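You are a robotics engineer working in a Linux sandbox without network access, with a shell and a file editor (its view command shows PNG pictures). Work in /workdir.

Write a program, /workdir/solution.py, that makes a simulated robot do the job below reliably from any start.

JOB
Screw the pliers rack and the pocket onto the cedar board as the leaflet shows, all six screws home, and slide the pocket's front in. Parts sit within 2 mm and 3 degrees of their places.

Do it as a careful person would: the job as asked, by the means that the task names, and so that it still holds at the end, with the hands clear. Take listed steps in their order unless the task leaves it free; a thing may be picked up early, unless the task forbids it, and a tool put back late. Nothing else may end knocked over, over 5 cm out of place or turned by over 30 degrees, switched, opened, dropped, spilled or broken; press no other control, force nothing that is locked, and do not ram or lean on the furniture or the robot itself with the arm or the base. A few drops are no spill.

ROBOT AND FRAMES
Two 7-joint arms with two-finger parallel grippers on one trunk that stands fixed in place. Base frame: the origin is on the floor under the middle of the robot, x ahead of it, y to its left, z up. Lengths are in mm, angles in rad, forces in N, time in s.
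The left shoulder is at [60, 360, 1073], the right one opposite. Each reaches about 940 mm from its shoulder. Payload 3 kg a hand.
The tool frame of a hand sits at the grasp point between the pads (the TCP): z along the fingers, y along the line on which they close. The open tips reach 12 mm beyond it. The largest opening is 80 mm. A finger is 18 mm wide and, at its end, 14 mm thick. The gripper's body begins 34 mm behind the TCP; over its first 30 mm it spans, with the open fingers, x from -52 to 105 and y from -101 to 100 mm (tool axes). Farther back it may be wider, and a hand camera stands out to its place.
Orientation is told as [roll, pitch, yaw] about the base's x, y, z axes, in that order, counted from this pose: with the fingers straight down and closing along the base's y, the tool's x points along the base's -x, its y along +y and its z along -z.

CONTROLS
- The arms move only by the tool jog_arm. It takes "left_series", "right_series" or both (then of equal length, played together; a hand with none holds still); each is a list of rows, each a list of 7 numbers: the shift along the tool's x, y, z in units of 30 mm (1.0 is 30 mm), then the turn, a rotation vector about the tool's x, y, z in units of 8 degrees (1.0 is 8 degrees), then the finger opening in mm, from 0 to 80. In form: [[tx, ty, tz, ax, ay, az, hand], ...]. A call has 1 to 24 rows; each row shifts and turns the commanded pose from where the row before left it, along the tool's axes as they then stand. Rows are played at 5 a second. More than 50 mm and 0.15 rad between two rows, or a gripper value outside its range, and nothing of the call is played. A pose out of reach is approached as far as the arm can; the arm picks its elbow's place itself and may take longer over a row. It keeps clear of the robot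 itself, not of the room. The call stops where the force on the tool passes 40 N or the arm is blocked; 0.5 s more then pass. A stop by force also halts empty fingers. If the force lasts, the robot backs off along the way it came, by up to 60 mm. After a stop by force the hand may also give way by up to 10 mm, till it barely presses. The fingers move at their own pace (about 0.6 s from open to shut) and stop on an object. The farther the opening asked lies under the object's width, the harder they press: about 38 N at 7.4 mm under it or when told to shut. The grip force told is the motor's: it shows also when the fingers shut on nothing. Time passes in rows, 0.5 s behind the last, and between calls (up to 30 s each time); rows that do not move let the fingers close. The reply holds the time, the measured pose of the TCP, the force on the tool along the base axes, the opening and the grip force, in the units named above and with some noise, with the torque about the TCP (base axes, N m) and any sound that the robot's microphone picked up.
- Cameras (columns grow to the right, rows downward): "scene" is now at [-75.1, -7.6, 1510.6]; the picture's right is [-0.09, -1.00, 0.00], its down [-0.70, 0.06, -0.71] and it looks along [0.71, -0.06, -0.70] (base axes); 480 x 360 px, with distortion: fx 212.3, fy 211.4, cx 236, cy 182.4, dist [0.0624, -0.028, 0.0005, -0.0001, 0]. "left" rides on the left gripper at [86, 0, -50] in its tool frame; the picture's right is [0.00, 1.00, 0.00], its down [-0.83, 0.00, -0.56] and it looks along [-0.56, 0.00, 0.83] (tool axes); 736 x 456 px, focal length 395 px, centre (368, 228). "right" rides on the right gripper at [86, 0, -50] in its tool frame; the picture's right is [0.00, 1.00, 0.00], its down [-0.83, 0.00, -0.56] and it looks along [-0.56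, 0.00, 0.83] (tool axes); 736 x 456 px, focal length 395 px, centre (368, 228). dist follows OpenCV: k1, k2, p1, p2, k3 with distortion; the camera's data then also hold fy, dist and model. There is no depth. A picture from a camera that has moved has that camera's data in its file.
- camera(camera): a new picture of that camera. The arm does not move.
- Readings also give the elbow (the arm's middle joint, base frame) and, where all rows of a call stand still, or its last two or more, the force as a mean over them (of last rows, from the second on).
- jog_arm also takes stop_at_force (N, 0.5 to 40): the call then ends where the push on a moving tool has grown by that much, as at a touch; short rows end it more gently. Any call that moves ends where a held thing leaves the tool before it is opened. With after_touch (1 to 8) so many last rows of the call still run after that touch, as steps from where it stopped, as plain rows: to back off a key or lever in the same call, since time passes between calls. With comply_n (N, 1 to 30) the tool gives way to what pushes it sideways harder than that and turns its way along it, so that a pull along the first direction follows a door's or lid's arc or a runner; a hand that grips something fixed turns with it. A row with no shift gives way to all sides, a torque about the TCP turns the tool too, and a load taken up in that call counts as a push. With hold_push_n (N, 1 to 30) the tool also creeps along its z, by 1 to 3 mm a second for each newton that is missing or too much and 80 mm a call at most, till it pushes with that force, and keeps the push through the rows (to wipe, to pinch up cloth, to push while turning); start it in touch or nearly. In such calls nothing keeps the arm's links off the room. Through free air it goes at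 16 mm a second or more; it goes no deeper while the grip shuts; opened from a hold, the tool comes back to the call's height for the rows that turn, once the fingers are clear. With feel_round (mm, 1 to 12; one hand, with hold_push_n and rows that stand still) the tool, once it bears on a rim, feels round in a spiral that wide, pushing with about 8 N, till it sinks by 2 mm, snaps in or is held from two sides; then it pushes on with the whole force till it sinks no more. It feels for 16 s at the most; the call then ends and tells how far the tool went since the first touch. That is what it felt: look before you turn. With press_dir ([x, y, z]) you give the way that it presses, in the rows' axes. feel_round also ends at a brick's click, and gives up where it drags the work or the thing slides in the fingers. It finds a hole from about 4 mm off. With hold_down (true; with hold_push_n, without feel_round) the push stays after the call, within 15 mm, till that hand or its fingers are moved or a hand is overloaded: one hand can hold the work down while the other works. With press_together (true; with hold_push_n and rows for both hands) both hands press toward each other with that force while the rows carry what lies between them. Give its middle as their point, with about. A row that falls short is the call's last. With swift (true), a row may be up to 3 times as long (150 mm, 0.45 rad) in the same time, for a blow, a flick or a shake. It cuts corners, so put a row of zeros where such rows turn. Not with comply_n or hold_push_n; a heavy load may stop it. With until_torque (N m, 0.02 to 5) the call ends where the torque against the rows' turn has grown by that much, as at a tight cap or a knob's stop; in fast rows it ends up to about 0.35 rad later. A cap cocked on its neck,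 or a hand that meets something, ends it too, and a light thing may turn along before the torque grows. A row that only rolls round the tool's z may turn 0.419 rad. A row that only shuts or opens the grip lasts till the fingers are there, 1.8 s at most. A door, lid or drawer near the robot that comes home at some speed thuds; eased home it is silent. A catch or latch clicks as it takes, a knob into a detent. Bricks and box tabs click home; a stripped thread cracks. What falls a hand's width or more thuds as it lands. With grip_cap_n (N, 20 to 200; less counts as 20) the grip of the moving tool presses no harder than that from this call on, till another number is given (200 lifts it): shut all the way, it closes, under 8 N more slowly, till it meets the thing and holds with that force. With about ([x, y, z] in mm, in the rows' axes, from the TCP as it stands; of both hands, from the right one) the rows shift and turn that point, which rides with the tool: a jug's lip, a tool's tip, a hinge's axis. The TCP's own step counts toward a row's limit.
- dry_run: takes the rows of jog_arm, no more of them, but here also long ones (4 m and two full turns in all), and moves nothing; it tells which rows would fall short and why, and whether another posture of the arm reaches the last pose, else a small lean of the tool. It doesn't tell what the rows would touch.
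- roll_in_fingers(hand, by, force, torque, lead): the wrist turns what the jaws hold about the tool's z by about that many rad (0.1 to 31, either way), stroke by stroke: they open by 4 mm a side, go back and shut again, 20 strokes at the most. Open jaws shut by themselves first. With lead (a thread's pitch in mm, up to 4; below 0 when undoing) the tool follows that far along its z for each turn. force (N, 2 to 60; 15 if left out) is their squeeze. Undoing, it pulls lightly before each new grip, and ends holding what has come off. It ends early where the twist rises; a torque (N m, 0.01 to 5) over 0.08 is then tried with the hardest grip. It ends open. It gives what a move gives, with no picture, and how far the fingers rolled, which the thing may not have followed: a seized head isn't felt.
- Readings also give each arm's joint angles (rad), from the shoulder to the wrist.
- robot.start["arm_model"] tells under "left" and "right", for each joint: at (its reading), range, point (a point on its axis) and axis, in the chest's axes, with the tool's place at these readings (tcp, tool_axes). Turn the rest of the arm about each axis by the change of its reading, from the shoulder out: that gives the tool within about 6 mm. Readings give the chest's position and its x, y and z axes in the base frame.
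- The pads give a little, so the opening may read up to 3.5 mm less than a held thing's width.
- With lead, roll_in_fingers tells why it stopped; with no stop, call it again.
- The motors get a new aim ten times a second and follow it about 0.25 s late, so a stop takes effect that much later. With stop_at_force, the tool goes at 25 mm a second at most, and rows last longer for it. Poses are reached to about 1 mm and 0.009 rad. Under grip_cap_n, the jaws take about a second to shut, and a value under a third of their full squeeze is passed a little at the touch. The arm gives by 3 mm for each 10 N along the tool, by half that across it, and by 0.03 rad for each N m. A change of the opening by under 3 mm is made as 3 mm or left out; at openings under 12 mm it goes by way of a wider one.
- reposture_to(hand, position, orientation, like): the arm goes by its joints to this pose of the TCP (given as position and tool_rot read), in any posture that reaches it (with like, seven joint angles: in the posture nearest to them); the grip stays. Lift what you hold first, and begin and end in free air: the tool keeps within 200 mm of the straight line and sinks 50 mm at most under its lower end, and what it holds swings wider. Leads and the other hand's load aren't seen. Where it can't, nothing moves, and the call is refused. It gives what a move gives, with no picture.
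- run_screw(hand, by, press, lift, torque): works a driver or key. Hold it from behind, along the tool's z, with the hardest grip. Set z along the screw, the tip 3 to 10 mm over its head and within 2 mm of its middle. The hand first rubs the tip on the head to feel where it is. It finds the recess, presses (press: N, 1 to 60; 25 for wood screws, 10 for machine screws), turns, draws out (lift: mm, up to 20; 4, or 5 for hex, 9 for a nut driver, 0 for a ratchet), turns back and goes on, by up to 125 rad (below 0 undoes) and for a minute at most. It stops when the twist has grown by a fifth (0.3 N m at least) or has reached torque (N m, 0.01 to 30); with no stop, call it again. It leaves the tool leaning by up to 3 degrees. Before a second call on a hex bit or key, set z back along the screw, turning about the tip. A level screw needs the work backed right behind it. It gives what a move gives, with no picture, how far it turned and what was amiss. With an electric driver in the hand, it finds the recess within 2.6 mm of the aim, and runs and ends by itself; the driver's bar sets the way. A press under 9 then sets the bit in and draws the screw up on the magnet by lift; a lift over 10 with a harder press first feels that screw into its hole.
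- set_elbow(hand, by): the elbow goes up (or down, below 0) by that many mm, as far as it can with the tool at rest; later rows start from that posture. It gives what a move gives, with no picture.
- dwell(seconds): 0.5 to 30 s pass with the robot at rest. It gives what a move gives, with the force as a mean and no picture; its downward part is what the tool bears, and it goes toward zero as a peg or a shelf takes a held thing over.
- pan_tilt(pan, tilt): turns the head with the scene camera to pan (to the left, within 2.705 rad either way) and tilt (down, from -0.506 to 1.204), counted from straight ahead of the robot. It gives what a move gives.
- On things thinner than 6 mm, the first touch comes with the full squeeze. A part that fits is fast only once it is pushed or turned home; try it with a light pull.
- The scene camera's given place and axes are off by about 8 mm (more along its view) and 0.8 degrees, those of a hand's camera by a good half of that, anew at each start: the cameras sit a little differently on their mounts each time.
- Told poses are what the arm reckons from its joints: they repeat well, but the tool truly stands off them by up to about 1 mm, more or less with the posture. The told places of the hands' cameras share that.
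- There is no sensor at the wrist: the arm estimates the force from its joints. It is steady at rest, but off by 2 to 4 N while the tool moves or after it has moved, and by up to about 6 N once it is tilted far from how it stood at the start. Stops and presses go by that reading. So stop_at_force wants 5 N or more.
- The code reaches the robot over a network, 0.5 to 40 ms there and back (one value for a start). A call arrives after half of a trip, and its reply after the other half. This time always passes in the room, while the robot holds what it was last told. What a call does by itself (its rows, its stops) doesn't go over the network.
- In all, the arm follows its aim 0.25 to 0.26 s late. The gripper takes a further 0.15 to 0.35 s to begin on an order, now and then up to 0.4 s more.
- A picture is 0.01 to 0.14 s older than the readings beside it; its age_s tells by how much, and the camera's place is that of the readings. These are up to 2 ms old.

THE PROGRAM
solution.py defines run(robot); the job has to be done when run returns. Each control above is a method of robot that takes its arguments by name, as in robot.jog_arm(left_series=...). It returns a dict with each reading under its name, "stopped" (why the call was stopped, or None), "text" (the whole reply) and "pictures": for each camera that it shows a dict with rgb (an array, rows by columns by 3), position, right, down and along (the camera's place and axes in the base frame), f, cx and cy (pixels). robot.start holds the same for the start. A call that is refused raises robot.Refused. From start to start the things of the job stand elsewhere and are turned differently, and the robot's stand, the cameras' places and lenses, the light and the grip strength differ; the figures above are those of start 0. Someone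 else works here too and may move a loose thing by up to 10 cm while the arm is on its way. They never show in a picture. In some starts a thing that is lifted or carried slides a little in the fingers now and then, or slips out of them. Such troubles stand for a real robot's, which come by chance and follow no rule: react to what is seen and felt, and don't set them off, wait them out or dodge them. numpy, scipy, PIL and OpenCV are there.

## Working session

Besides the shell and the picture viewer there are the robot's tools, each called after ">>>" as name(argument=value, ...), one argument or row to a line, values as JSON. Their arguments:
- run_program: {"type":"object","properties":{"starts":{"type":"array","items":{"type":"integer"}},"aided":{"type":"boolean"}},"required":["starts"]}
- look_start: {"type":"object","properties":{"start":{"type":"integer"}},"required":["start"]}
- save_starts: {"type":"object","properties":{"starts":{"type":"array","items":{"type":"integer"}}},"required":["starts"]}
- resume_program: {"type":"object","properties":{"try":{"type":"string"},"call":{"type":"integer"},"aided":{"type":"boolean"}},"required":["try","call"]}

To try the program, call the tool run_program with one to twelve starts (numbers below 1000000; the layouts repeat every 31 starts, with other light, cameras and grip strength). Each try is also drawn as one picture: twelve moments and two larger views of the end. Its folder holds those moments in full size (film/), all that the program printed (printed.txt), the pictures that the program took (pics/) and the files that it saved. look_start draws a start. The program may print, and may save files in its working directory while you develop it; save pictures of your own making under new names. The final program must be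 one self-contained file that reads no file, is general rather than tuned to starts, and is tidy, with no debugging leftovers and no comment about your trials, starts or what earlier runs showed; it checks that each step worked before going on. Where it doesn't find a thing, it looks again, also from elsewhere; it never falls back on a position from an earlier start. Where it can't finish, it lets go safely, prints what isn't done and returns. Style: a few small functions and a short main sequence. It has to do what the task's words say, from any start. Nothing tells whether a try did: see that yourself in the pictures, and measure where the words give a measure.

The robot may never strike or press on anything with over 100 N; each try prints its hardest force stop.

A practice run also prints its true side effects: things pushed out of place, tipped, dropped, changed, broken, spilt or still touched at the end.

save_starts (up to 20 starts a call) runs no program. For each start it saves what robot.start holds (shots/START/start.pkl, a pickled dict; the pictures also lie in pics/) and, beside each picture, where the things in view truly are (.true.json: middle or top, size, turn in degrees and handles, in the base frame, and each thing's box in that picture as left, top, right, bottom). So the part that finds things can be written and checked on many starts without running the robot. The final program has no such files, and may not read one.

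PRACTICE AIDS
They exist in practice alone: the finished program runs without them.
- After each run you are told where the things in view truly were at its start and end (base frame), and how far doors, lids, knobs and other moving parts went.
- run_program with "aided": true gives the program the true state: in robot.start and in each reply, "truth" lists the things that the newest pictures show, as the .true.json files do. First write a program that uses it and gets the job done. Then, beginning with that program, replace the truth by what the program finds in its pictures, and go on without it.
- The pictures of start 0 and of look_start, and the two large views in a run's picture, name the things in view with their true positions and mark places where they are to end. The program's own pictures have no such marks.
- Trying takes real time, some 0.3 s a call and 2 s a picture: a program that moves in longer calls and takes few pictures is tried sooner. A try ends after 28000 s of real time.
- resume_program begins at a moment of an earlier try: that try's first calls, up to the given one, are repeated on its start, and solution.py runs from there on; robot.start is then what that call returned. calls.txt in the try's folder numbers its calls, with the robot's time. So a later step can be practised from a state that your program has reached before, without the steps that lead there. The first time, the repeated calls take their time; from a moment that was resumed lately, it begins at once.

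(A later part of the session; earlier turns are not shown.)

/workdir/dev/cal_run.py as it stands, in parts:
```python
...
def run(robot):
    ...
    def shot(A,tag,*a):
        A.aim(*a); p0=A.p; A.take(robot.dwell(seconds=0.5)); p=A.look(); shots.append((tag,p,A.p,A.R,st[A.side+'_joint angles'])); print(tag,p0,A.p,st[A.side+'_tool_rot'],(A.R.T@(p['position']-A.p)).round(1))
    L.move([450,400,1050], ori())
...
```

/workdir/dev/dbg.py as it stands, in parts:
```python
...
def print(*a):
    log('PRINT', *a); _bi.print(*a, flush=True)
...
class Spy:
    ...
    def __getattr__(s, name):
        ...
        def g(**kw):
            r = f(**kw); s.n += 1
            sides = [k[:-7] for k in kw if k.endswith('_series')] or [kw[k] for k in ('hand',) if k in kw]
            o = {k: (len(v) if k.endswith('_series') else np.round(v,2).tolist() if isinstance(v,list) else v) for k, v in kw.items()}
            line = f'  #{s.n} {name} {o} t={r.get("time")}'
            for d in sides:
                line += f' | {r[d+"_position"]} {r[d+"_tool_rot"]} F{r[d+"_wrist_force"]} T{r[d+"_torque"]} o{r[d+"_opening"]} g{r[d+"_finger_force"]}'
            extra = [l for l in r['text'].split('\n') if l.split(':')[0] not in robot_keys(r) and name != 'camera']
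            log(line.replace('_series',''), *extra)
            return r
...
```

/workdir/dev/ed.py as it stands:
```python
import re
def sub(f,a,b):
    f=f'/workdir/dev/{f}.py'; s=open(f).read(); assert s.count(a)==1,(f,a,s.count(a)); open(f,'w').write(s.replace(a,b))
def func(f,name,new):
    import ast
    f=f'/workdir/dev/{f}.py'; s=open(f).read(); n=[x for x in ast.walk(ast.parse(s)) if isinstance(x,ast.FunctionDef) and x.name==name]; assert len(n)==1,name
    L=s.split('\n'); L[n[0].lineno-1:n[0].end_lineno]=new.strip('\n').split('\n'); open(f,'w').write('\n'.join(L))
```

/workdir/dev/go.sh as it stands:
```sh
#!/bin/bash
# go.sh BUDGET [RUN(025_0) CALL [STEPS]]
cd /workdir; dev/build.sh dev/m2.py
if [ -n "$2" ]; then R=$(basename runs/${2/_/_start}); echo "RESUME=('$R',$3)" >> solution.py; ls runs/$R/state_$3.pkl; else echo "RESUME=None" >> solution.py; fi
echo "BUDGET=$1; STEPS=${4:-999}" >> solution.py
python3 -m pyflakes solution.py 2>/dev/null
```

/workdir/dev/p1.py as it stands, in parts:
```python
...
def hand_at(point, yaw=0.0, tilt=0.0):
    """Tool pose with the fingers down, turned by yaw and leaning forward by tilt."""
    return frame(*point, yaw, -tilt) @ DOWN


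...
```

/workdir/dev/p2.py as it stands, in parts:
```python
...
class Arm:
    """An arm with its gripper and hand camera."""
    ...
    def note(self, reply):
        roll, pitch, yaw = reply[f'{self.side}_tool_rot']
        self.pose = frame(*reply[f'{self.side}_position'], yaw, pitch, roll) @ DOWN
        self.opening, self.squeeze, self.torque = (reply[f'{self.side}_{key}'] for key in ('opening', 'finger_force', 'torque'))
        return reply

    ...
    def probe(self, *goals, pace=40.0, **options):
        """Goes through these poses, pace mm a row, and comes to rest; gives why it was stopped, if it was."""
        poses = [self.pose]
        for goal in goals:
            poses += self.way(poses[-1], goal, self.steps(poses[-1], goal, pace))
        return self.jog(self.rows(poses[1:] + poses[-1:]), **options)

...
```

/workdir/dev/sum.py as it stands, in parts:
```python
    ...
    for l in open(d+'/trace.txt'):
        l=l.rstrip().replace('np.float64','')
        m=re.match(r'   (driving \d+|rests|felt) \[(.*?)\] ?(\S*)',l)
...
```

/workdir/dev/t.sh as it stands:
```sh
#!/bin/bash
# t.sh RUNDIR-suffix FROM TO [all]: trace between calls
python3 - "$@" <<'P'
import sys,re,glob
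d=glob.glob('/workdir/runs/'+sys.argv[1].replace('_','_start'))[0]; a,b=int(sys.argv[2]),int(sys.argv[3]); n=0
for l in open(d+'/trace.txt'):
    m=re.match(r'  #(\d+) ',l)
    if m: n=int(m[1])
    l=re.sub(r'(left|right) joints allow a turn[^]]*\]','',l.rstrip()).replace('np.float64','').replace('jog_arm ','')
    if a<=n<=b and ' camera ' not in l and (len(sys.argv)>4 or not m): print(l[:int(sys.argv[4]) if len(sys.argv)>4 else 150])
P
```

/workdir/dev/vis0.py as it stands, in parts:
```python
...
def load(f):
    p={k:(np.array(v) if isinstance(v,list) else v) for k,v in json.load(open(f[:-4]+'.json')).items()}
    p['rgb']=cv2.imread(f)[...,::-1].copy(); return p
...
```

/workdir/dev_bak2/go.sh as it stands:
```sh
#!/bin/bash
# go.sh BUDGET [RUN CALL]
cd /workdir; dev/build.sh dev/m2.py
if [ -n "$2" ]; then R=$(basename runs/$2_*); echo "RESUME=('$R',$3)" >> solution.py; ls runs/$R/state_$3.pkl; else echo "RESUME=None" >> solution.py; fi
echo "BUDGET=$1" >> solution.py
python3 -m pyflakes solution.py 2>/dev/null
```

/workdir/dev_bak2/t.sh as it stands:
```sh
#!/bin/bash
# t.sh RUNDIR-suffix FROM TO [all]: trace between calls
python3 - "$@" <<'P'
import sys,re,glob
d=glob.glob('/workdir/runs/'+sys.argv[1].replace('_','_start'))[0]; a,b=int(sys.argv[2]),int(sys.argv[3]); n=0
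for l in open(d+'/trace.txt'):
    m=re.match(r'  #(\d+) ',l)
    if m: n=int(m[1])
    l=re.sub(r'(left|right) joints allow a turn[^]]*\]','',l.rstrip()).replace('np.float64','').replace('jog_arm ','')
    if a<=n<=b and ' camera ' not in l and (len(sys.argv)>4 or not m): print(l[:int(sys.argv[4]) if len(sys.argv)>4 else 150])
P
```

View /workdir/pics/m.png

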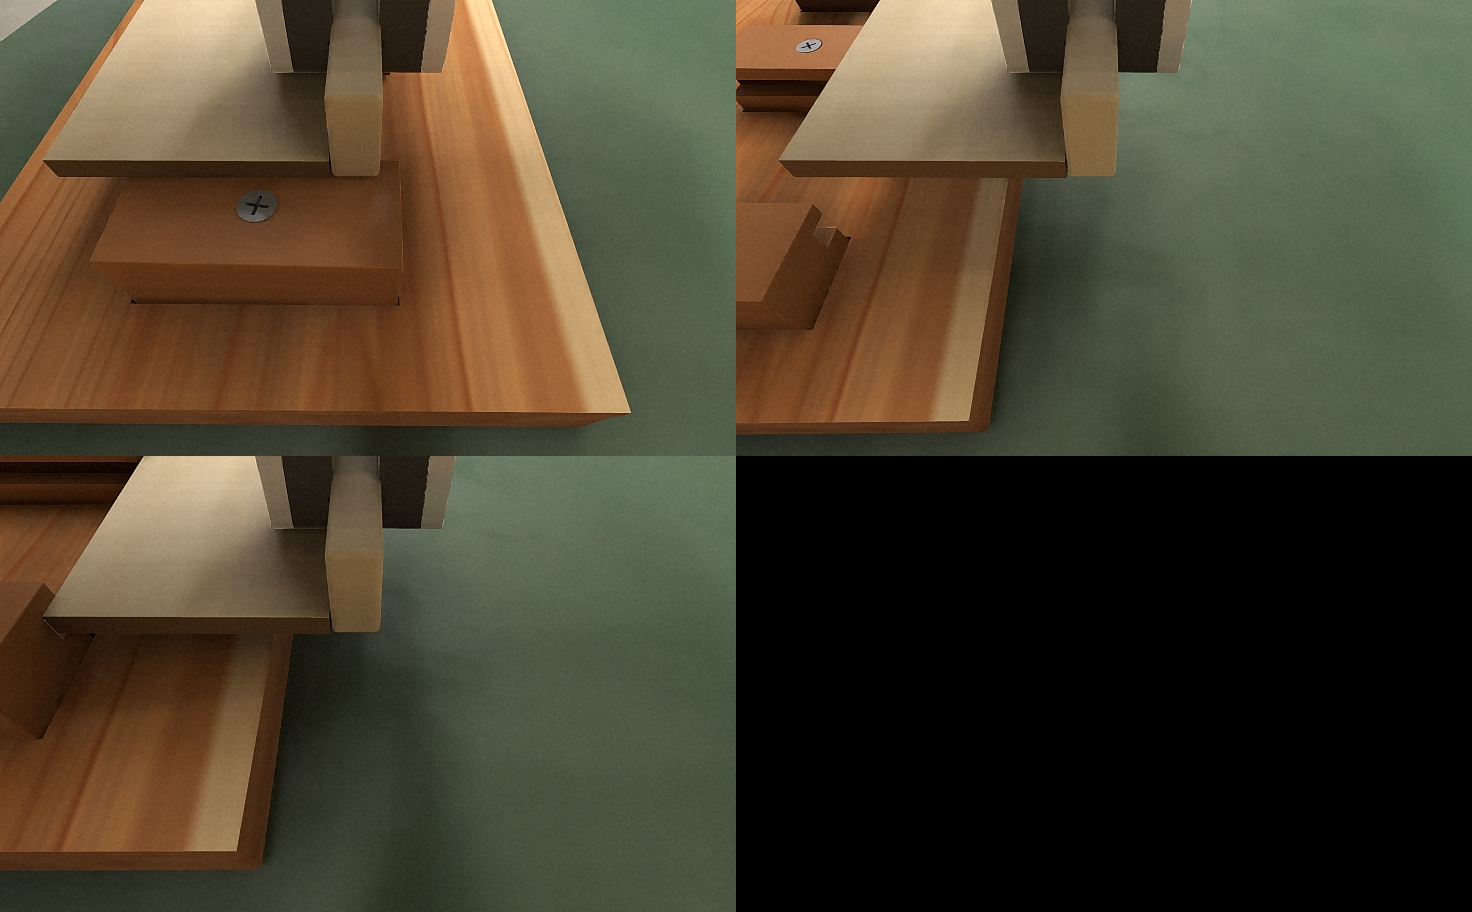

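```bash
cd /workdir; dev/t.sh 028_0 119 140 260 | sed 's/stops so far.*//' | cut -c1-230; echo; dev/t.sh 028_0 389 402 260 | sed 's/stops so far.*//'| cut -c1-230
```

```text
bias [0.4, 0.0, -0.8, 0.0, 0.0, 0.0] [-0.9, 0.7, -0.0, 0.0, 0.36, 0.29]
  #120 {'right': 8} t=178.7 | [900.4, -390.9, 1020.3] [0.007, -0.295, -0.097] F[-2.0, -1.2, -2.6] T[0.01, -0.31, 0.2] o42.1 g37.9 
  #121 {'right': 5} t=180.4 | [782.2, -380.9, 1039.7] [-0.001, -0.3, -0.094] F[-2.5, -2.0, -3.8] T[0.02, -0.42, 0.29] o42.1 g37.4 
  #122 {'right': 9} t=182.8 | [669.8, -203.8, 1039.8] [0.004, -0.302, 0.009] F[-1.4, -1.0, -5.4] T[0.1, -0.19, 0.17] o42.1 g37.3 
driver [0.4, 0.0, -0.2, 0.0, -0.1, -0.01] tip in tool [57.55, -0.39, 188.08]
confirm screw stand [764.7, -350.9, 740.0, -78.42] [7.9  0.   0.99 0.68]
heads [[0.73, 0.02], [0.75, 0.03], [0.69, 0.02], [0.76, 0.03], [0.73, 0.03], [0.66, 0.02]]
  #124 {'right': 8} t=185.0 | [744.6, -324.7, 982.9] [0.002, -0.297, 0.044] F[-1.8, -1.2, -2.2] T[0.1, -0.36, 0.31] o42.1 g37.5 
  #125 {'right': 3} t=186.2 | [742.6, -324.2, 976.3] [0.002, -0.304, 0.051] F[-1.6, -0.4, -2.1] T[-0.01, -0.28, 0.28] o42.1 g37.3 
   settle [-0.01 -0.37  0.39] 0.0
   aimed [-0.  -0.4 -2.6]
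  #126 {'right': 8} t=188.3 | [740.2, -324.0, 971.0] [0.002, -0.304, 0.051] F[-0.9, 0.5, 1.8] T[0.06, -0.32, 0.22] o42.1 g37.0 
   pressed [ 2.4 -0.7  2.7]
  #127 {'right': 7} t=190.2 | [740.6, -324.4, 1038.3] [0.002, -0.304, 0.051] F[-1.0, -1.1, -1.6] T[0.21, -0.13, 0.0] o42.1 g37.4 
  #128 {'right': 7} t=192.2 | [663.4, -205.6, 1039.7] [0.002, -0.297, 0.007] F[-2.5, -1.4, -3.6] T[0.29, -0.41, 0.29] o42.1 g37.7 
driver [-0.1, 0.8, -0.1, 0.0, 0.03, 0.27] tip in tool [57.66, 0.44, 188.11]
confirm screw stand [764.4, -350.9, 740.0, -78.08] [0.3  0.01 0.98 0.75]
heads [[0.03, 0.96], [0.88, 0.04], [0.81, 0.03], [0.84, 0.05], [0.73, 0.06], [0.68, 0.04]]
  #130 {'right': 9} t=194.6 | [660.0, 4.7, 1039.4] [-0.009, -0.3, 0.724] F[-0.3, -0.2, -3.6] T[0.19, -0.3, 0.17] o42.1 g37.5 
driver [0.0, 0.3, -0.0, 0.0, -0.01, 0.09] tip in tool [57.64, 0.7, 188.15]
confirm board [650.4, 13.5, 740.4, -78.3] [1.92 0.01 0.97 0.77]
confirm spacer [621.0, 155.6, 756.4, 11.85] [0.09 0.   0.98 0.56]
place [-0.0, 0.1, 0.0, 0.15, 0.0, 0.0]
  #132 {'right': 7} t=196.7 | [640.2, 160.1, 1010.3] [-0.003, -0.299, 0.719] F[-2.7, -0.5, -3.4] T[-0.04, -0.42, 0.09] o42.1 g37.5 
  #133 {'right': 3} t=197.8 | [640.4, 159.2, 1004.3] [-0.004, -0.299, 0.728] F[-1.2, -1.6, -2.2] T[-0.01, -0.37, 0.19] o42.1 g37.7 
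   settle [-0.09  0.15 -0.16] 0.0
  #134 {'right': 24, 'stop_at_force': 7} t=199.7 | [640.9, 158.3, 1000.2] [-0.004, -0.299, 0.728] F[-1.4, -1.3, 0.0] T[0.07, -0.25, 0.3] o42.1 g38.1  stopped in row 7 (right hand): the force on the tool changed by as much as was a
   rests [ 0.6 -1.1 27.1]
  #135 {'right': 3, 'hold_push_n': 10, 'press_dir': [0.29, 0.0, 0.96], 'feel_round': 3} t=206.3 | [643.2, 160.4, 973.0] [-0.017, -0.297, 0.745] F[-1.7, -0.5, -1.6] T[-0.07, -0.2, 0.19] o42.1 g37.6  the right tool went since the fi
   felt [ 4.2 -1.  -0.1]
  #136 {'right': 5, 'stop_at_force': 7} t=207.8 | [643.3, 160.7, 973.0] [-0.017, -0.297, 0.745] F[-1.4, -0.7, -1.5] T[0.01, -0.28, 0.27] o42.1 g37.6  stopped in row 5 (right hand): the force on the tool changed by as much as was a
   rests [ 4.3 -0.7 -0.1]
  #137 {'right': 6, 'hold_push_n': 13, 'press_dir': [0.29, 0.02, 0.96]} t=209.6 | [643.4, 161.1, 973.0] [-0.019, -0.305, 0.747] F[-2.1, -0.8, 9.5] T[0.07, -0.21, 0.2] o42.1 g37.4 
   driving 13 [ 5.9  0.5 -0.1] 0.2
  #138 {'right': 6, 'hold_push_n': 19, 'press_dir': [0.3, 0.02, 0.95]} t=211.3 | [643.9, 161.9, 972.6] [-0.019, -0.309, 0.749] F[-1.9, -1.7, 16.4] T[0.16, -0.18, 0.23] o42.1 g37.4 
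   driving 19 [ 6.9  1.8 -0.5] 0.23
  #139 {'right': 6, 'hold_push_n': 28, 'press_dir': [0.3, 0.02, 0.95]} t=213.1 | [644.2, 162.4, 972.5] [-0.021, -0.316, 0.75] F[-2.0, -2.1, 25.9] T[0.12, -0.09, 0.25] o42.1 g37.7 
   driving 28 [ 8.5  3.  -0.6] 0.25
  #140 {'right': 7} t=215.0 | [644.5, 161.6, 1020.5] [-0.02, -0.297, 0.74] F[-0.5, 1.7, -2.2] T[-0.09, -0.16, 0.08] o42.1 g37.7 
screwed [2.88 2.42 0.06]
PRINT Trying to drive a screw of the left spacer: the screw is not home.
STATE 140
=== STEP get ready

  #389 {'right': 3} t=635.2 | [752.1, -383.9, 971.6] [-0.005, -0.36, -0.044] F[-1.0, 0.2, -4.1] T[0.07, -0.39, 0.04] o42.1 g37.6  
   settle [-0.93  0.01 -0.77] 0.0
  #390 {'right': 4} t=636.5 | [751.4, -383.7, 971.0] [-0.005, -0.36, -0.044] F[-0.1, -1.8, -5.4] T[0.14, -0.2, 0.16] o42.1 g37.8  
   settle [-0.23 -0.19 -0.17] 0.0
   aimed [-0.2 -0.2 -3.2]
  #391 {'right': 8} t=638.7 | [748.6, -383.4, 965.5] [-0.005, -0.361, -0.042] F[-1.4, -1.7, 1.1] T[0.24, -0.26, 0.27] o42.1 g37.6  
   pressed [ 2.4 -0.4  2.3]
  #392 {'right': 7} t=640.6 | [748.7, -383.9, 1032.1] [-0.005, -0.359, -0.044] F[-0.2, -0.2, -2.9] T[0.05, -0.13, 0.09] o42.1 g37.8  
  #393 {'right': 9} t=643.0 | [640.4, -203.4, 1034.3] [0.003, -0.353, 0.005] F[-0.9, -0.8, -4.8] T[0.18, -0.35, 0.1] o42.1 g37.4  
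driver [-0.1, -0.0, 0.1, -0.0, 0.04, -0.01] tip in tool [67.54, 0.83, 178.42]
confirm screw stand [757.7, -351.5, 740.0, -77.7] [1.05 0.02 0.98 0.77]
heads [[0.02, 0.94], [0.01, 0.82], [0.02, 0.95], [0.01, 0.76], [0.03, 0.95], [0.74, 0.07]]
  #395 {'right': 7} t=645.0 | [627.1, -215.6, 1034.0] [-0.014, -0.356, 0.466] F[-2.3, -1.3, -3.4] T[0.35, -0.49, 0.38] o42.1 g37.2  
driver [-0.4, 0.0, 0.1, 0.0, 0.11, 0.02] tip in tool [67.89, 0.86, 178.21]
confirm board [645.6, 8.2, 741.3, -76.63] [1.5  0.01 0.95 0.84]
confirm grooved block [661.2, -56.3, 757.3, 14.02] [0.44 0.01 0.92 0.81]
place [0.2, -0.4, 0.0, 0.65, 0.0, 0.0]
  #397 {'right': 8} t=647.3 | [661.8, -54.9, 1005.5] [0.002, -0.359, 0.457] F[-0.1, 0.7, -4.0] T[-0.07, -0.06, 0.24] o42.1 g37.3  
  #398 {'right': 3} t=648.4 | [661.2, -56.2, 999.3] [-0.007, -0.361, 0.466] F[-0.9, 0.1, -3.4] T[0.16, -0.17, 0.25] o42.1 g37.8  
   settle [ 0.    0.79 -0.29] 0.0
  #399 {'right': 4} t=649.8 | [661.4, -56.0, 999.8] [-0.007, -0.361, 0.466] F[-1.8, 1.5, -4.2] T[-0.04, -0.2, 0.08] o42.1 g37.8  
   settle [-0.2   0.59 -0.79] 0.0
  #400 {'right': 4} t=651.1 | [660.9, -55.0, 998.4] [-0.007, -0.361, 0.461] F[-1.2, 1.7, -3.6] T[-0.06, -0.16, 0.08] o42.1 g37.6  
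   settle [ 0.3  -0.42  0.61] 0.0
  #401 {'right': 5} t=652.6 | [661.3, -55.3, 998.7] [-0.007, -0.361, 0.461] F[-1.4, -0.2, -3.6] T[0.13, -0.37, 0.43] o42.1 g37.6  
   settle [-0.1  -0.12  0.31] 0.0
  #402 {'right': 24, 'stop_at_force': 7} t=654.7 | [661.3, -55.5, 993.7] [-0.007, -0.359, 0.459] F[-2.2, 0.3, -4.1] T[-0.08, -0.44, 0.04] o42.1 g37.6  
   rests [-0.2 -0.3 25.7]
```

```bash
cd /workdir; dev/t.sh 028_22 94 131 330 | cut -c1-300 | tail -32; dev/t.sh 028_22 170 190 330 | cut -c1-300
```

```text
confirm spacer [662.3, 151.3, 756.3, -0.07] [0.22 0.   0.97 0.62]
place [0.2, 0.0, 0.0, 0.25, 0.0, 0.0]
  #117 {'right': 10} t=177.7 | [676.2, 127.0, 1038.1] [0.005, -0.618, 0.687] F[0.3, 0.3, -3.0] T[-0.07, 0.1, 0.08] o42.0 g33.2 right hand out of reach, approached as far as the arm can: row 8 (row 8: joint 1 at its end (1 is at the shoulder); short by 25.0 mm and 0.0 rad) 
  #118 {'right': 2} t=178.5 | [676.5, 127.0, 1037.4] [0.005, -0.618, 0.687] F[0.7, -0.2, -2.9] T[0.07, 0.22, 0.15] o42.0 g32.5 right hand out of reach, approached as far as the arm can: row 1 (row 1: joint 1 at its end (1 is at the shoulder); short by 37.0 mm and 0.0 rad) 
PRINT Trying to drive a screw of the left spacer: the right hand does not get to its place.
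STATE 118
=== STEP get ready
  #119 {'left': 3} t=179.8 | [560.2, 450.1, 1079.5] [-0.004, 0.003, 0.002] F[-0.1, 1.7, 1.4] T[-0.24, -0.04, 0.21] o51.3 g0.1 
  #120 {'left': 5} t=181.3 | [560.5, 450.5, 1129.5] [-0.004, 0.003, 0.002] F[-1.3, 0.3, 0.2] T[-0.15, -0.19, 0.11] o51.3 g0.0 
  #121 {'right': 2} t=182.2 | [676.5, 127.0, 1037.5] [0.005, -0.618, 0.687] F[0.5, 0.0, -3.1] T[0.07, 0.18, 0.17] o42.0 g33.2 
  #122 {'left': 14, 'right': 14} t=185.7 | [539.2, 339.8, 1059.5] [0.002, 0.0, -0.005] F[-1.6, 1.9, 2.2] T[-0.24, -0.02, 0.14] o51.3 g0.1 | [540.8, -340.3, 1059.6] [0.0, -0.003, 0.004] F[1.2, 0.5, -1.0] T[0.11, 0.14, -0.1] o42.0 g33.3  
confirm pliers bar [659.4, 341.0, 740.0, -0.16] [1.2  0.   0.95 0.96]
confirm spacer [700.3, 418.7, 740.0, 0.02] [0.34 0.   0.96 0.94]
confirm grooved block [729.1, 266.5, 740.0, 158.57] [1.2  0.   0.95 0.96]
confirm grooved block [872.1, 213.1, 740.0, -6.07] [4.37 0.02 0.91 0.96]
STATE 124
=== STEP drive a screw of the left spacer
  #125 {'left': 6} t=187.7 | [559.2, 450.3, 1080.4] [0.002, 0.0, 0.004] F[-1.5, -1.5, 0.8] T[0.16, -0.07, 0.07] o51.3 g0.0 
  #126 {'right': 8} t=189.8 | [471.1, -202.4, 1040.0] [0.005, -0.618, -0.04] F[0.8, 0.2, -2.3] T[-0.11, 0.3, 0.13] o42.0 g33.1 
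driver [-0.1, 0.2, -0.1, 0.0, 0.03, 0.06] tip in tool [113.64, -0.38, 160.19]
confirm screw stand [708.4, -383.1, 740.0, -55.17] [0.3  0.   0.99 0.76]
heads [[0.02, 0.85], [0.66, 0.29], [0.62, 0.33], [0.5, 0.43], [0.77, 0.1], [0.67, 0.22]]
  #128 {'right': 9} t=192.2 | [618.8, -113.6, 1038.7] [-0.01, -0.623, 0.702] F[1.3, 0.5, -2.0] T[-0.01, 0.21, 0.07] o42.0 g33.0 
driver [-0.0, 0.0, -0.1, 0.0, 0.01, 0.02] tip in tool [113.69, -0.34, 160.21]
confirm board [661.6, 6.1, 740.2, -90.29] [0.33 0.   0.99 0.7 ]
confirm spacer [662.6, 151.2, 756.2, -0.2] [0.09 0.   0.98 0.67]
place [0.3, 0.0, 0.0, 0.08, 0.0, 0.0]
  #130 {'right': 10} t=194.6 | [675.7, 127.8, 1039.1] [0.004, -0.619, 0.686] F[1.0, -1.5, -2.9] T[-0.05, 0.26, 0.11] o42.0 g33.1 right hand out of reach, approached as far as the arm can: row 8 (row 8: joint 1 at its end (1 is at the shoulder); short by 24.0 mm and 0.0 rad) 
  #131 {'right': 2} t=195.3 | [677.2, 126.7, 1038.8] [0.002, -0.621, 0.688] F[1.0, -0.3, -1.6] T[-0.11, 0.35, 0.04] o42.0 g32.9 right hand out of reach, approached as far as the arm can: row 1 (row 1: joint 1 at its end (1 is at the shoulder); short by 37.0 mm and 0.0 rad) 
PRINT Trying to drive a screw of the left spacer: the right hand does not get to its place.
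STATE 131
=== STEP get ready
  #170 {'right': 2} t=246.5 | [675.2, 128.5, 1038.6] [0.002, -0.628, 0.691] F[0.8, -1.0, -1.6] T[-0.03, 0.41, -0.05] o42.0 g32.9 right hand out of reach, approached as far as the arm can: row 1 (row 1: joint 1 at its end (1 is at the shoulder); short by 37.0 mm and 0.0 rad) 
PRINT Trying to drive a screw of the left spacer: the right hand does not get to its place.
STATE 170
=== STEP clear the hands
  #171 {'left': 5} t=248.0 | [559.4, 450.0, 1130.8] [0.002, -0.005, -0.001] F[-1.2, -0.4, -1.5] T[-0.16, -0.22, 0.21] o80.0 g0.1 
  #172 {'right': 2} t=248.9 | [675.2, 128.5, 1038.7] [0.002, -0.628, 0.691] F[0.8, -1.0, -1.5] T[-0.03, 0.42, -0.05] o42.0 g32.7 
  #173 {'left': 5} t=250.4 | [560.0, 450.0, 1079.7] [0.002, 0.005, 0.0] F[-2.9, -1.8, 1.3] T[0.04, -0.34, 0.04] o80.0 g0.0 
  #174 {'right': 9} t=252.8 | [726.3, -96.9, 1060.0] [0.007, -0.622, 0.17] F[0.6, 0.3, -1.4] T[-0.22, 0.21, 0.03] o42.0 g32.8 
driver [-0.6, 0.1, 0.1, -0.0, 0.16, 0.03] tip in tool [114.55, -0.47, 159.99]
confirm tool block [938.5, -252.0, 740.0, -102.02] [0.34 0.   0.92 0.8 ]
  #176 {'right': 7} t=254.8 | [828.4, -185.3, 1040.3] [-0.007, -0.625, -0.208] F[0.5, 1.1, -0.9] T[-0.06, 0.29, -0.08] o42.0 g32.9 
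  #177 {'right': 5} t=256.1 | [930.9, -206.6, 1023.4] [0.0, -0.63, -0.206] F[-0.6, -0.4, -1.3] T[0.04, 0.17, -0.06] o42.0 g32.9 right hand out of reach, approached as far as the arm can: row 4 (row 4: joint 1 at its end (1 is at the shoulder); short by 16.0 mm and 0.0 rad) 
  #178 {'right': 4} t=256.8 | [931.2, -207.3, 1022.2] [0.0, -0.628, -0.206] F[-0.3, -0.8, -1.0] T[0.01, 0.2, -0.07] o42.0 g32.8 right hand out of reach, approached as far as the arm can: row 1 (row 1: joint 1 at its end (1 is at the shoulder); short by 8.0 mm and 0.0 rad) 
   settle [ 14.83  -2.9  -11.43] 0.0
  #179 {'right': 6} t=258.3 | [932.1, -208.6, 1022.4] [0.0, -0.628, -0.206] F[-0.5, -0.4, -1.7] T[-0.04, 0.17, -0.07] o42.0 g32.7 right hand out of reach, approached as far as the arm can: row 1 (row 1: joint 1 at its end (1 is at the shoulder); short by 3.0 mm and 0.0 rad) 
   settle [ 13.93  -1.6  -11.63] 0.0
  #180 {'right': 6} t=260.0 | [933.8, -209.9, 1016.0] [0.002, -0.637, -0.208] F[0.7, -1.5, -0.4] T[0.05, 0.25, 0.05] o42.0 g33.6 
   settle [10.43 -0.25 -5.25] 0.0
  #181 {'right': 5} t=260.9 | [934.7, -210.8, 1016.1] [0.004, -0.637, -0.208] F[1.2, -1.5, -1.2] T[-0.01, 0.23, 0.15] o42.0 g33.4 right hand out of reach, approached as far as the arm can: row 2 (row 2: joint 1 at its end (1 is at the shoulder); short by 3.0 mm and 0.0 rad) 
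   settle [ 9.46  0.34 -5.35] 0.0
  #182 {'right': 5} t=262.4 | [935.1, -211.0, 1016.2] [0.002, -0.637, -0.208] F[0.9, -1.7, -1.9] T[0.06, 0.28, 0.18] o42.0 g33.4 right hand out of reach, approached as far as the arm can: row 1 (row 1: joint 1 at its end (1 is at the shoulder); short by 3.0 mm and 0.0 rad) 
   settle [ 9.13  0.85 -5.45] 0.0
  #183 {'right': 5} t=263.1 | [935.2, -211.2, 1016.3] [0.002, -0.637, -0.208] F[0.9, -1.6, -1.9] T[0.05, 0.29, 0.17] o42.0 g32.8 right hand out of reach, approached as far as the arm can: row 1 (row 1: joint 1 at its end (1 is at the shoulder); short by 3.0 mm and 0.0 rad) 
   settle [ 9.03  1.05 -5.55] 0.0
  #184 {'right': 5} t=264.2 | [936.0, -211.6, 1016.7] [0.009, -0.642, -0.206] F[1.1, -1.3, -2.3] T[0.21, 0.26, 0.05] o42.0 g33.3 right hand out of reach, approached as far as the arm can: row 2 (row 2: joint 1 at its end (1 is at the shoulder); short by 3.0 mm and 0.0 rad) 
   settle [ 7.04  0.55 -5.97] 0.0
  #185 {'right': 5} t=265.7 | [936.7, -211.9, 1012.1] [0.009, -0.642, -0.206] F[1.1, -1.4, -0.4] T[0.14, 0.47, 0.07] o42.0 g32.9 
   settle [ 6.34  0.85 -1.37] 0.0
  #186 {'right': 11, 'stop_at_force': 10} t=268.5 | [938.5, -215.5, 1006.9] [0.01, -0.644, -0.206] F[1.6, -0.6, 6.4] T[0.21, 0.28, -0.07] o42.0 g32.9 
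  #187 {'right': 14, 'stop_at_force': 15} t=270.0 | [938.3, -217.3, 1006.9] [-0.007, -0.649, -0.197] F[1.2, 1.1, 2.9] T[-0.03, 0.36, -0.06] o41.9 g32.9 right hand out of reach, approached as far as the arm can: row 3 (row 3: joint 1 at its end (1 is at the shoulder); short by 4.0 mm and 0.0 rad)  st
PRINT Trying to clear the hands: the right hand has met something.
PRINT Not done: drive a screw of the left spacer
```

```bash
cd /workdir; ls shots | head -40 | tr '\n' ' '; python3 -c "
import pickle,numpy as np
s=pickle.load(open('shots/0/start.pkl','rb'))
m=s['arm_model']['right']
print(m)
"; head -c 1500 runs/028_start22/calls.txt; grep -c . runs/028_start22/calls.txt; sed -n 117,118p runs/028_start22/calls.txt | cut -c1-600
```

```text
0 1 10 11 12 13 14 15 16 17 18 19 2 20 21 22 23 24 25 26 27 28 29 3 30 31 32 33 4 5 6 7 8 9 {'at': [-0.01257, -0.29514, 0.02112, 2.56546, 0.00716, 0.87074, 0.00192], 'range': [[-2.86234, 2.86234], [-1.72788, 1.72788], [-2.86234, 2.86234], [0.10472, 3.03687], [-2.86234, 2.86234], [-0.57596, 3.12414], [-3.64774, 2.07694]], 'point': [[60.0, -360.0, 0.0], [60.0, -360.0, 0.0], [-31.9, -358.9, 302.3], [47.0, -358.1, 326.3], [394.0, -356.6, 142.2], [394.0, -356.6, 142.2], [482.0, -356.4, 35.2]], 'axis': [[0.0, 0.0, 1.0], [0.0125, 0.9999, 0.0], [-0.2908, 0.0036, 0.9568], [-0.0076, 1.0, -0.0061], [0.7651, 0.0019, -0.6439], [-0.0031, 1.0, -0.0007], [0.0005, -0.0007, -1.0]], 'slides': [False, False, False, False, False, False, False], 'tcp': [482.1, -356.5, -64.8], 'tool_axes': [[-1.0, -0.0011, -0.0004], [-0.0011, 1.0, -0.0007], [0.0005, -0.0007, -1.0]]}
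1 1.6 s jog_arm
2 3.1 s jog_arm
3 4.4 s jog_arm
4 4.4 s camera
5 4.4 s camera
6 11.2 s jog_arm
7 13.7 s jog_arm
8 13.7 s camera
9 16.4 s jog_arm
10 16.4 s camera
11 18.9 s jog_arm
12 19.0 s camera
13 21.6 s jog_arm
14 21.6 s camera
15 24.2 s jog_arm
16 24.2 s camera
17 27.9 s jog_arm
18 31.4 s jog_arm
19 31.4 s camera
20 34.0 s jog_arm
21 34.0 s camera
22 36.6 s jog_arm
23 36.6 s camera
24 39.2 s jog_arm
25 39.2 s camera
26 41.9 s jog_arm
27 41.9 s camera
28 44.8 s jog_arm
29 44.8 s camera
30 46.2 s jog_arm
31 47.5 s jog_arm
32 49.0 s jog_arm
33 50.8 s jog_arm
34 50.8 s camera
35 52.5 s jog_arm
36 56.0 s jog_arm
37 56.0 s camera
38 57.5 s jog_arm
39 59.1 s jog_arm
40 60.2 s jog_arm
41 62.1 s jog_arm
42 63.6 s jog_arm
43 65.6 s jog_arm
44 65.6 s camera
45 67.0 s jog_arm
46 68.3 s jog_arm
47 69.8 s jog_arm
48 71.7 s jog_arm
49 71.7 s camera
50 73.5 s jog_arm
51 75.9 s jog_arm
52 75.9 s camera
53 77.5 s jog_arm
54 79.0 s jog_arm
55 80.1 s jog_arm
56 82.1 s jog_arm
57 83.6 s jog_arm
58 87.5 s jog_arm
59 87.5 s camera
60 90.5 s jog_arm
61 92.4 s jog_arm
62 93.9 s jog_arm
63 95.2 s jog_arm
64 98.0 s jog_arm
65 99.5 s jog_arm
66 102.8 s jog_arm
67 105.0 s jog_arm
68 105.0 s camera
69 108.6 s jog_arm
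70 108.6 s camera
71 110.8 s jog_arm
72 110.8 s camera
73 113.0 s jog_arm
74 113.0 s camera
75 114.3 s jog_arm
76 115.7 s jog_arm
77 117.2 s jog_arm
78 119.3 s jog_arm
79 119.3 s camera
80 121.0 s jog_arm
81 123.2 s jog_arm
82 123.2 s camera
83 125.0 s jog_arm
84 126.5 s jog_arm
85 128.0187
117 177.7 s jog_arm
118 178.5 s jog_arm
```

```bash
cd /workdir/dev; python3 - <<'E'
from ed import *
sub('dbg.py','''g{r[d+"_finger_force"]}\'''','''g{r[d+"_finger_force"]} J{np.round(r[d+"_joint angles"],1).tolist()}\'''')
E
grep -n 'J{' dbg.py | cut -c1-80; ./go.sh 1 028_22 94 1
```

```text
runs/028_start22/state_94.pklTraceback (most recent call last):
  File "<stdin>", line 2, in <module>
  File "/workdir/dev/ed.py", line 3, in sub
    f=f'/workdir/dev/{f}.py'; s=open(f).read(); assert s.count(a)==1,(f,a,s.count(a)); open(f,'w').write(s.replace(a,b))
                                ~~~~^^^
FileNotFoundError: [Errno 2] No such file or directory: '/workdir/dev/dbg.py.py'
```

>>> resume_program(
  try="028_start22",
  call=94,
)

```text
start 22: the program ran to its end; ended at 203 s after 37 calls; force stops 0; side effects: hb tools power is still touched; picture: runs/029_start22/film.png
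truly, at the start (base frame, mm): cedar board middle [785.0, -61.0, 749.0], turned -89.0 degrees; walnut spacer middle [707.0, 200.0, 750.0], turned -170.0 degrees; walnut spacer middle [596.0, 257.0, 750.0], turned -154.0 degrees; pliers bar middle [626.0, 57.0, 747.0], turned -56.0 degrees; grooved cherry block middle [871.0, 212.0, 750.0], turned 174.0 degrees; grooved cherry block middle [729.0, 265.0, 750.0], turned -22.0 degrees; pocket front middle [854.0, 396.0, 750.0], turned 114.0 degrees; wood screw middle [681.0, -366.0, 761.0], turned -55.0 degrees; wood screw middle [698.0, -391.0, 761.0], turned -55.0 degrees; wood screw middle [715.0, -415.0, 761.0], turned -55.0 degrees; wood screw middle [705.0, -349.0, 761.0], turned -55.0 degrees; wood screw middle [722.0, -374.0, 761.0], turned -55.0 degrees; wood screw middle [739.0, -398.0, 761.0], turned -55.0 degrees; screw stand middle [710.0, -382.0, 754.0], turned -55.0 degrees; cross screwdriver middle [931.0, -292.0, 841.0], turned -102.0 degrees; electric cross screwdriver middle [947.0, -210.0, 899.0], turned -102.0 degrees
truly, at the end (base frame, mm): cedar board middle [661.0, 7.0, 749.0], turned -90.0 degrees; walnut spacer middle [700.0, 417.0, 750.0], turned 180.0 degrees; walnut spacer middle [661.0, 152.0, 766.0], turned 179.0 degrees; pliers bar middle [659.0, 340.0, 747.0], turned 0.0 degrees; grooved cherry block middle [871.0, 212.0, 750.0], turned 174.0 degrees; grooved cherry block middle [729.0, 265.0, 750.0], turned -22.0 degrees; pocket front middle [854.0, 396.0, 750.0], turned 114.0 degrees; wood screw middle [681.0, 152.0, 760.0], turned 180.0 degrees; electric cross screwdriver middle [615.0, -118.0, 996.0], turned -51.0 degrees; way bar (green end pushed in: it drives in; red: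 o middle [611.0, -121.0, 946.0], slid to 5.0 (shut -5.0, open 5.0); electric cross screwdriver shaft middle [615.0, -117.0, 892.0], turned to -2027.3 degrees (shut 0.0, open 360.0); screw stand middle [708.0, -382.0, 754.0], turned -55.0 degrees; tool block middle [939.0, -252.0, 775.0], turned -102.0 degrees
truly, parts that move: way bar (green end pushed in: it drives in; red: o slides from -5 (shut) to 5 (open) mm: 5 at the start, 5 to 5 on the way, 5 at the end; electric cross screwdriver shaft turns from 0 (shut) to 360 (open) degrees: 0 at the start, -2027.3 to 0 on the way, -2027.3 at the end
Not done: place the right spacer
```

```bash
cd /workdir/dev; python3 - <<'E'
from ed import *
sub('dbg','''g{r[d+"_finger_force"]}\'''','''g{r[d+"_finger_force"]} J{np.round(r[d+"_joint angles"],1).tolist()}\'''')
E
cat > ../solution.py <<'E'
def run(robot):
    s=robot.start
    print(s['right_joint angles'], s['right_elbow'], s['right_position'])
    r=robot.set_elbow(hand='right', by=60); print(r['right_joint angles'], r['right_elbow'], r['right_position'])
E
```

```text
(no output)
```

>>> resume_program(
  try="028_start22",
  call=118,
)

```text
start 22: the program ran to its end; ended at 179 s after 1 calls; force stops 0; side effects: hb tools power is still touched; picture: runs/030_start22/film.png
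truly, at the start (base frame, mm): cedar board middle [785.0, -61.0, 749.0], turned -89.0 degrees; walnut spacer middle [707.0, 200.0, 750.0], turned -170.0 degrees; walnut spacer middle [596.0, 257.0, 750.0], turned -154.0 degrees; pliers bar middle [626.0, 57.0, 747.0], turned -56.0 degrees; grooved cherry block middle [871.0, 212.0, 750.0], turned 174.0 degrees; grooved cherry block middle [729.0, 265.0, 750.0], turned -22.0 degrees; pocket front middle [854.0, 396.0, 750.0], turned 114.0 degrees; wood screw middle [681.0, -366.0, 761.0], turned -55.0 degrees; wood screw middle [698.0, -391.0, 761.0], turned -55.0 degrees; wood screw middle [715.0, -415.0, 761.0], turned -55.0 degrees; wood screw middle [705.0, -349.0, 761.0], turned -55.0 degrees; wood screw middle [722.0, -374.0, 761.0], turned -55.0 degrees; wood screw middle [739.0, -398.0, 761.0], turned -55.0 degrees; screw stand middle [710.0, -382.0, 754.0], turned -55.0 degrees; cross screwdriver middle [931.0, -292.0, 841.0], turned -102.0 degrees; electric cross screwdriver middle [947.0, -210.0, 899.0], turned -102.0 degrees
truly, at the end (base frame, mm): 
[2.859, -1.325, -1.587, 1.536, -1.684, 1.049, 0.658] [377.9, -366.9, 1148.1] [676.0, 127.1, 1037.2]
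[2.859, -1.325, -1.588, 1.536, -1.684, 1.049, 0.658] [377.9, -366.9, 1148.1] [675.9, 127.1, 1037.3]
```

```bash
cd /workdir; cat dev/p1.py dev/p2.py > solution.py; cat >> solution.py <<'E'
def log(*a): pass
def run(robot):
    arm=Arm.__new__(Arm); arm.robot,arm.side,arm.sign,arm.grip=robot,'right',-1,0.0; arm.shoulder=np.array([60.,-360,1073]); arm.note(robot.start)
    def show():
        r=robot.dwell(seconds=0.5); print(np.round(r['right_joint angles'],2).tolist(), r['right_elbow'], r['right_position'], r['time']); return r
    for p in [(620,-150,1060),(560,-450,1080),(600,-450,1150)]:
        arm.probe(hand_at(p)); r=show()
    for like in ([0,0.1,0,1.8,0,1.2,0],):
        try:
            r=robot.reposture_to(hand='right',position=r['right_position'],orientation=r['right_tool_rot'],like=like); print(r['text'][-300:]); show()
        except robot.Refused as e: print('refused',e)
E
```

```text
(no output)
```

>>> resume_program(
  try="028_start22",
  call=118,
)

```text
start 22: the program ran to its end; ended at 192 s after 8 calls; force stops 0; side effects: hb tools power is still touched; picture: runs/031_start22/film.png
truly, at the start (base frame, mm): cedar board middle [785.0, -61.0, 749.0], turned -89.0 degrees; walnut spacer middle [707.0, 200.0, 750.0], turned -170.0 degrees; walnut spacer middle [596.0, 257.0, 750.0], turned -154.0 degrees; pliers bar middle [626.0, 57.0, 747.0], turned -56.0 degrees; grooved cherry block middle [871.0, 212.0, 750.0], turned 174.0 degrees; grooved cherry block middle [729.0, 265.0, 750.0], turned -22.0 degrees; pocket front middle [854.0, 396.0, 750.0], turned 114.0 degrees; wood screw middle [681.0, -366.0, 761.0], turned -55.0 degrees; wood screw middle [698.0, -391.0, 761.0], turned -55.0 degrees; wood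 screw middle [715.0, -415.0, 761.0], turned -55.0 degrees; wood screw middle [705.0, -349.0, 761.0], turned -55.0 degrees; wood screw middle [722.0, -374.0, 761.0], turned -55.0 degrees; wood screw middle [739.0, -398.0, 761.0], turned -55.0 degrees; screw stand middle [710.0, -382.0, 754.0], turned -55.0 degrees; cross screwdriver middle [931.0, -292.0, 841.0], turned -102.0 degrees; electric cross screwdriver middle [947.0, -210.0, 899.0], turned -102.0 degrees
truly, at the end (base frame, mm): 
[2.32, -1.18, -1.39, 1.81, -1.16, 1.64, 1.03] [315.0, -515.0, 1205.0] [620.6, -149.8, 1059.7] 181.8
[1.6, -1.34, -1.18, 2.08, -1.17, 1.79, 0.64] [146.0, -658.0, 1175.0] [558.2, -449.2, 1080.6] 185.1
[1.75, -1.22, -1.16, 1.82, -1.11, 1.86, 0.57] [184.9, -626.8, 1213.1] [600.5, -450.4, 1150.5] 187.4
right_opening: 42.0
right_finger_force: 33.3
right_joint angles: [0.017, -0.042, -0.182, 1.911, -0.003, 1.274, -0.159]
right_elbow: [128.0, -374.0, 1392.0]
chest position: [0.3, 0.1, 1072.9]
chest axes: [[1.0, 0.0, -0.0001], [0.0, 1.0, 0.0001], [0.0001, -0.0001, 1.0]]
head pan, tilt: [-0.073, 0.778]
[0.02, -0.04, -0.18, 1.91, -0.0, 1.28, -0.16] [128.0, -374.0, 1392.0] [600.7, -450.1, 1150.7] 192.2
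```

```bash
cd /workdir; grep -h -E "^(local|mounted|place|proud|hold)" runs/028_start0/trace.txt | sed 's/np.float64//g' | cut -c1-130; echo; grep -h -E "^(local|mounted pliers|place)" runs/025_start*/trace.txt runs/02[1-4]*/trace.txt | cut -c1-130; grep -h "tool went" runs/028_start0/trace.txt | sed 's/.*the right tool went/went/' | cut -c1-260
```

```text
hold pliers bar [-0.1, -0.1, 0.5, 0.11, -0.13, -0.37] 0.89 0.95
hold spacer [0.3, -0.0, 0.1, -0.08, -0.61, -0.0] 0.88 1.0
hold spacer [0.3, -0.2, 0.1, -0.21, -0.67, -0.22] 0.79 1.0
hold spacer [0.2, 0.3, 0.1, 0.34, -0.47, 0.55] 0.98 1.0
proud -0.49 ((0.3200415556557776), (0.6084124502859822))
mounted spacer [0.1, 0.3, -0.4, 0.02, 0.09, -0.41] [0.42 0.56 0.86]
place [-0.0, 0.1, 0.0, 0.15, 0.0, 0.0]
place [-0.2, 0.1, 0.0, 0.01, 0.0, 0.0]
place [-0.1, 0.0, 0.0, 0.08, 0.0, 0.0]
local [-145.0, -0.1, 16.0, 89.63, 0.0, 0.0]
hold spacer [0.3, 0.0, 0.1, -0.01, -0.53, 0.03] 0.98 1.0
proud -0.22 ((0.7695781242874971), (0.2676511472864149))
mounted spacer [0.6, 0.2, -0.4, -0.19, 0.0, -0.18] [0.79 0.43 0.94]
place [0.4, -0.0, 0.0, 0.13, 0.0, 0.0]
local [-4.8, 0.1, 16.0, 89.57, 0.0, 0.0]
hold pliers bar [-0.1, 0.1, 0.3, 0.09, 0.02, 0.3] 0.88 0.95
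proud -0.46 ((0.5849718048101624), (0.589870113650818))
mounted pliers bar [-0.0, 1.0, 0.6, 0.21, 0.45, 0.13] [1.3  1.36 0.98]
proud 0.26 ((0.5075823595278476), (0.672562956410502))
mounted pliers bar [0.5, 0.9, 0.6, 0.25, 0.45, 0.21] [1.38 1.34 0.97]
proud 0.47 ((0.6571239127332316), (0.9754438387818709))
mounted pliers bar [-0.2, 0.6, 0.6, 0.22, 0.45, -0.01] [0.95 1.37 0.97]
place [-0.1, 0.2, 0.0, 0.2, 0.0, 0.0]
local [-74.9, -20.7, 36.0, -0.62, 0.0, 0.0]
local [-74.4, -20.2, 36.0, -0.08, 0.0, 0.0]
hold grooved block [0.7, 0.2, -0.4, 0.61, 0.09, -0.13] 0.62 0.91
hold grooved block [0.3, -0.1, 0.2, 0.14, -0.89, -0.29] 0.73 0.85
proud 0.21 ((0.9734727881346692), (0.48487637212963364))
mounted grooved block [0.0, -0.3, -0.1, 0.32, 0.33, 0.38] [0.64 0.38 0.81]
place [0.2, -0.4, 0.0, 0.65, 0.0, 0.0]
local [66.4, 0.0, 16.0, 89.24, 0.0, 0.0]
hold grooved block [-0.3, -0.3, -0.1, 0.83, -0.18, -0.24] 0.58 0.77
proud -0.33 ((0.5608932558507264), (0.46393488350213374))
mounted grooved block [-0.2, 0.3, -0.2, -0.15, -0.2, -0.5] [0.64 0.4  0.75]
place [-0.2, 0.5, 0.0, 0.31, 0.0, 0.0]
local [146.5, 0.1, 16.0, -90.47, 0.0, 0.0]
hold pocket front [0.0, 0.1, 0.0, -0.13, -0.1, -0.32] 0.7 0.71
hold pocket front [-0.0, 0.0, -0.4, -0.01, 0.53, -0.14] 0.58 0.74
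proud -0.77 ((0.45959502769023486), (0.8258281505084142))
mounted pocket front [0.4, -0.7, -0.2, 0.1, 0.31, -0.06] [0.88 0.46 0.92]
hold pocket front [-0.3, 0.3, -0.6, 0.47, 0.9, -0.46] 0.86 0.88

place [-0.1, -0.1, 0.0, -0.02, 0.0, 0.0]
local [-144.9, -0.1, 16.0, 89.47, 0.0, 0.0]
place [-0.3, -0.2, 0.0, 0.18, 0.0, 0.0]
local [-5.0, 0.0, 16.0, 89.57, 0.0, 0.0]
mounted pliers bar [1.1, 0.8, 0.5, 0.04, 0.32, 0.03] [1.44 1.05 0.97]
mounted pliers bar [0.4, 1.0, 0.5, 0.29, 0.32, 0.09] [1.55 1.07 0.99]
mounted pliers bar [-0.1, 0.6, 0.5, -0.05, 0.26, 0.17] [0.7  0.98 0.98]
place [0.1, 0.1, -0.0, 0.0, 0.0, 0.0]
local [-75.1, -19.9, 36.0, -0.07, 0.0, 0.0]
place [-0.1, -0.1, 0.0, 0.24, 0.0, 0.0]
local [-144.8, -0.3, 16.0, 89.85, 0.0, 0.0]
place [-0.4, 0.1, 0.0, 0.19, 0.0, 0.0]
local [-4.9, -0.4, 16.0, 89.53, 0.0, 0.0]
mounted pliers bar [2.1, 1.8, 0.4, 0.12, 0.25, -0.35] [3.01 0.92 0.98]
mounted pliers bar [0.2, 0.0, 0.5, 0.15, 0.24, -0.33] [0.44 0.9  0.99]
place [0.0, -0.3, 0.0, 0.19, 0.0, 0.0]
local [-74.9, -20.3, 36.0, -0.03, 0.0, 0.0]
local [-74.8, -20.3, 36.0, 0.01, 0.0, 0.0]
place [0.1, -0.3, 0.0, -0.33, 0.0, 0.0]
local [-144.6, -0.0, 16.0, 89.4, 0.0, 0.0]
place [0.2, -0.1, 0.0, -0.18, 0.0, 0.0]
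local [-4.8, 0.1, 16.0, 89.56, 0.0, 0.0]
mounted pliers bar [-0.2, 0.3, 0.3, 0.16, 0.22, -0.14] [0.68 0.7  0.98]
place [-0.8, 0.5, 0.0, 0.04, 0.0, 0.0]
local [-75.5, -19.4, 36.0, 0.09, 0.0, 0.0]
local [-74.9, -19.7, 36.0, 0.14, 0.0, 0.0]
place [0.4, -0.2, 0.0, -0.07, 0.0, 0.0]
local [66.2, 0.0, 16.0, 88.91, 0.0, 0.0]
mounted pliers bar [-0.5, 0.2, 0.4, -0.18, 0.34, -0.29] [0.77 0.97 0.98]
went since the first touch: [2.2, 1.6, -27.3] stopped in row 3 (right hand): it sank and bears again, or is held from two sides; the commanded pose is now the measured one
went since the first touch: [-3.1, 0.3, 0.2] stops so far: 1, the hardest at 40 N
went since the first touch: [-3.2, -2.1, -4.9] stops so far: 1, the hardest at 40 N
went since the first touch: [-0.1, -1.6, -2.6] stops so far: 1, the hardest at 40 N
```

```bash
cd /workdir; ls runs | tr '\n' ' '; echo; grep -h "^screwed" runs/*/trace.txt | tr -d '\n' | sed 's/screwed//g; s/  */ /g'; echo; python3 - <<'E'
import glob,re,numpy as np
H=[]
for f in glob.glob('/workdir/runs/*/trace.txt'):
    for l in open(f):
        if l.startswith('heads [['):
            try: H+= [tuple(h) for h in eval(l[6:]) if len(h)==2]
            except Exception: pass
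H=np.array(H); r=H[:,0]-H[:,1]
print(len(H), sorted([tuple(h.tolist()) for h in H if -0.65<h[0]-h[1]<0.3]))
for f in sorted(glob.glob('/workdir/runs/02*/trace.txt')):
    for l in open(f):
        m=re.match(r'hold (.*?) (\[.*\]) (\S+) (\S+)',l)
        if m and np.abs(eval(m[2])).max()>1.6: print(f[14:25],l.strip())
        m=re.match(r'driver (\[.*?\]) tip',l)
        if m and np.abs(eval(m[1])).max()>2.9: print(f[14:25],l.strip())
        if 'slipped' in l: print(f[14:25],l.strip())
E
```

```text
002_start1 004_start0 005_start0 006_start21 007_start21 008_start21 009_start21 010_start21 011_start21 012_start4 013_start17 013_start22 013_start25 013_start6 014_start25 015_start25 016_start26 017_start26 018_start26 019_start26 020_start26 021_start26 022_start26 023_start26 024_start26 025_start0 025_start13 025_start22 025_start5 026_start5 027_start0 028_start0 028_start22 028_start5 029_start22 030_start22 031_start22 
 -25.617609920814175 [-0.5, -0.5] 0.8125 [ 0.41 -0.04 -0.3 ] 3.189144090236937 [-0.1, -0.4] 1.0 [ 0.18 -0.25 0.69] 3.1123103796046507 [-0.3, -0.4] 1.0 [ 0.18 -0.24 0.66] 3.1016479717069387 [-1.9, 0.4] 0.0 [ 0.17 -0.25 0.73] 2.5716957323902534 [1.8, -1.9] 0.25 [ 0.18 -0.23 0.72] -7.812948433199836 [-1.5, 1.6] 0.75 [ 0.18 -0.25 0.72] [10.24 0.44 0.29] [10.76 1.37 0.42] [ 8.52 -0.68 0.55] [ 8.09 -0.91 0.36] [14.76 -0.54 0.22] [7.48 0.28 0.43] [10.26 1.06 0.28] [12.66 1.55 0.45] [15.6 1.6 0.47] [9.95 0.35 0.47] [10.42 1.01 0.4 ] [12.74 1.14 0.33] [13.26 1.06 0.45] [7.35 1.04 0.22] [10.38 1.3 0.65] [2.88 2.42 0.06] [10.09 0.09 0.86] [ 8.69 -0.81 0.42] [15.03 -0.27 0.78] [11.98 -1.09 0.82] [ 6.61 -0.9 0.47] [ 8.54 -0.97 0.54] [9.79 0.3 0.42]
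132 [(0.4, 0.58), (0.42, 0.42), (0.48, 0.38), (0.48, 0.43), (0.49, 0.47), (0.5, 0.43), (0.53, 0.37), (0.53, 0.4), (0.54, 0.37), (0.55, 0.34), (0.55, 0.34), (0.55, 0.36), (0.56, 0.4), (0.56, 0.4), (0.58, 0.33), (0.59, 0.32), (0.59, 0.34), (0.62, 0.33)]
021_start26 driver [-8.5, -0.3, 0.5, -0.01, 2.49, -0.11] tip in tool [70.85, -0.19, 184.03]
025_start0/ driver [-3.3, 0.0, 0.1, 0.0, 0.97, 0.01] tip in tool [67.1, -0.11, 184.39]
025_start0/ driver [-3.0, -0.1, -0.2, 0.0, 0.87, -0.11] tip in tool [70.0, -0.11, 183.54]
025_start13 hold pliers bar [-4.9, -0.0, -2.2, 0.04, -0.02, 0.17] 0.32 0.48
025_start13 PRINT Trying to get ready: the grooved block has slipped out of the fingers.
025_start22 driver [3.9, -1.7, 0.1, -0.03, -1.14, -0.63] tip in tool [110.74, -2.34, 160.91]
028_start0/ driver [-10.8, 0.0, 6.1, -0.05, 2.92, -0.02] tip in tool [66.74, 0.87, 178.71]
028_start22 hold pliers bar [1.7, -0.1, -1.0, -0.09, -0.38, 0.06] 0.44 0.44
```

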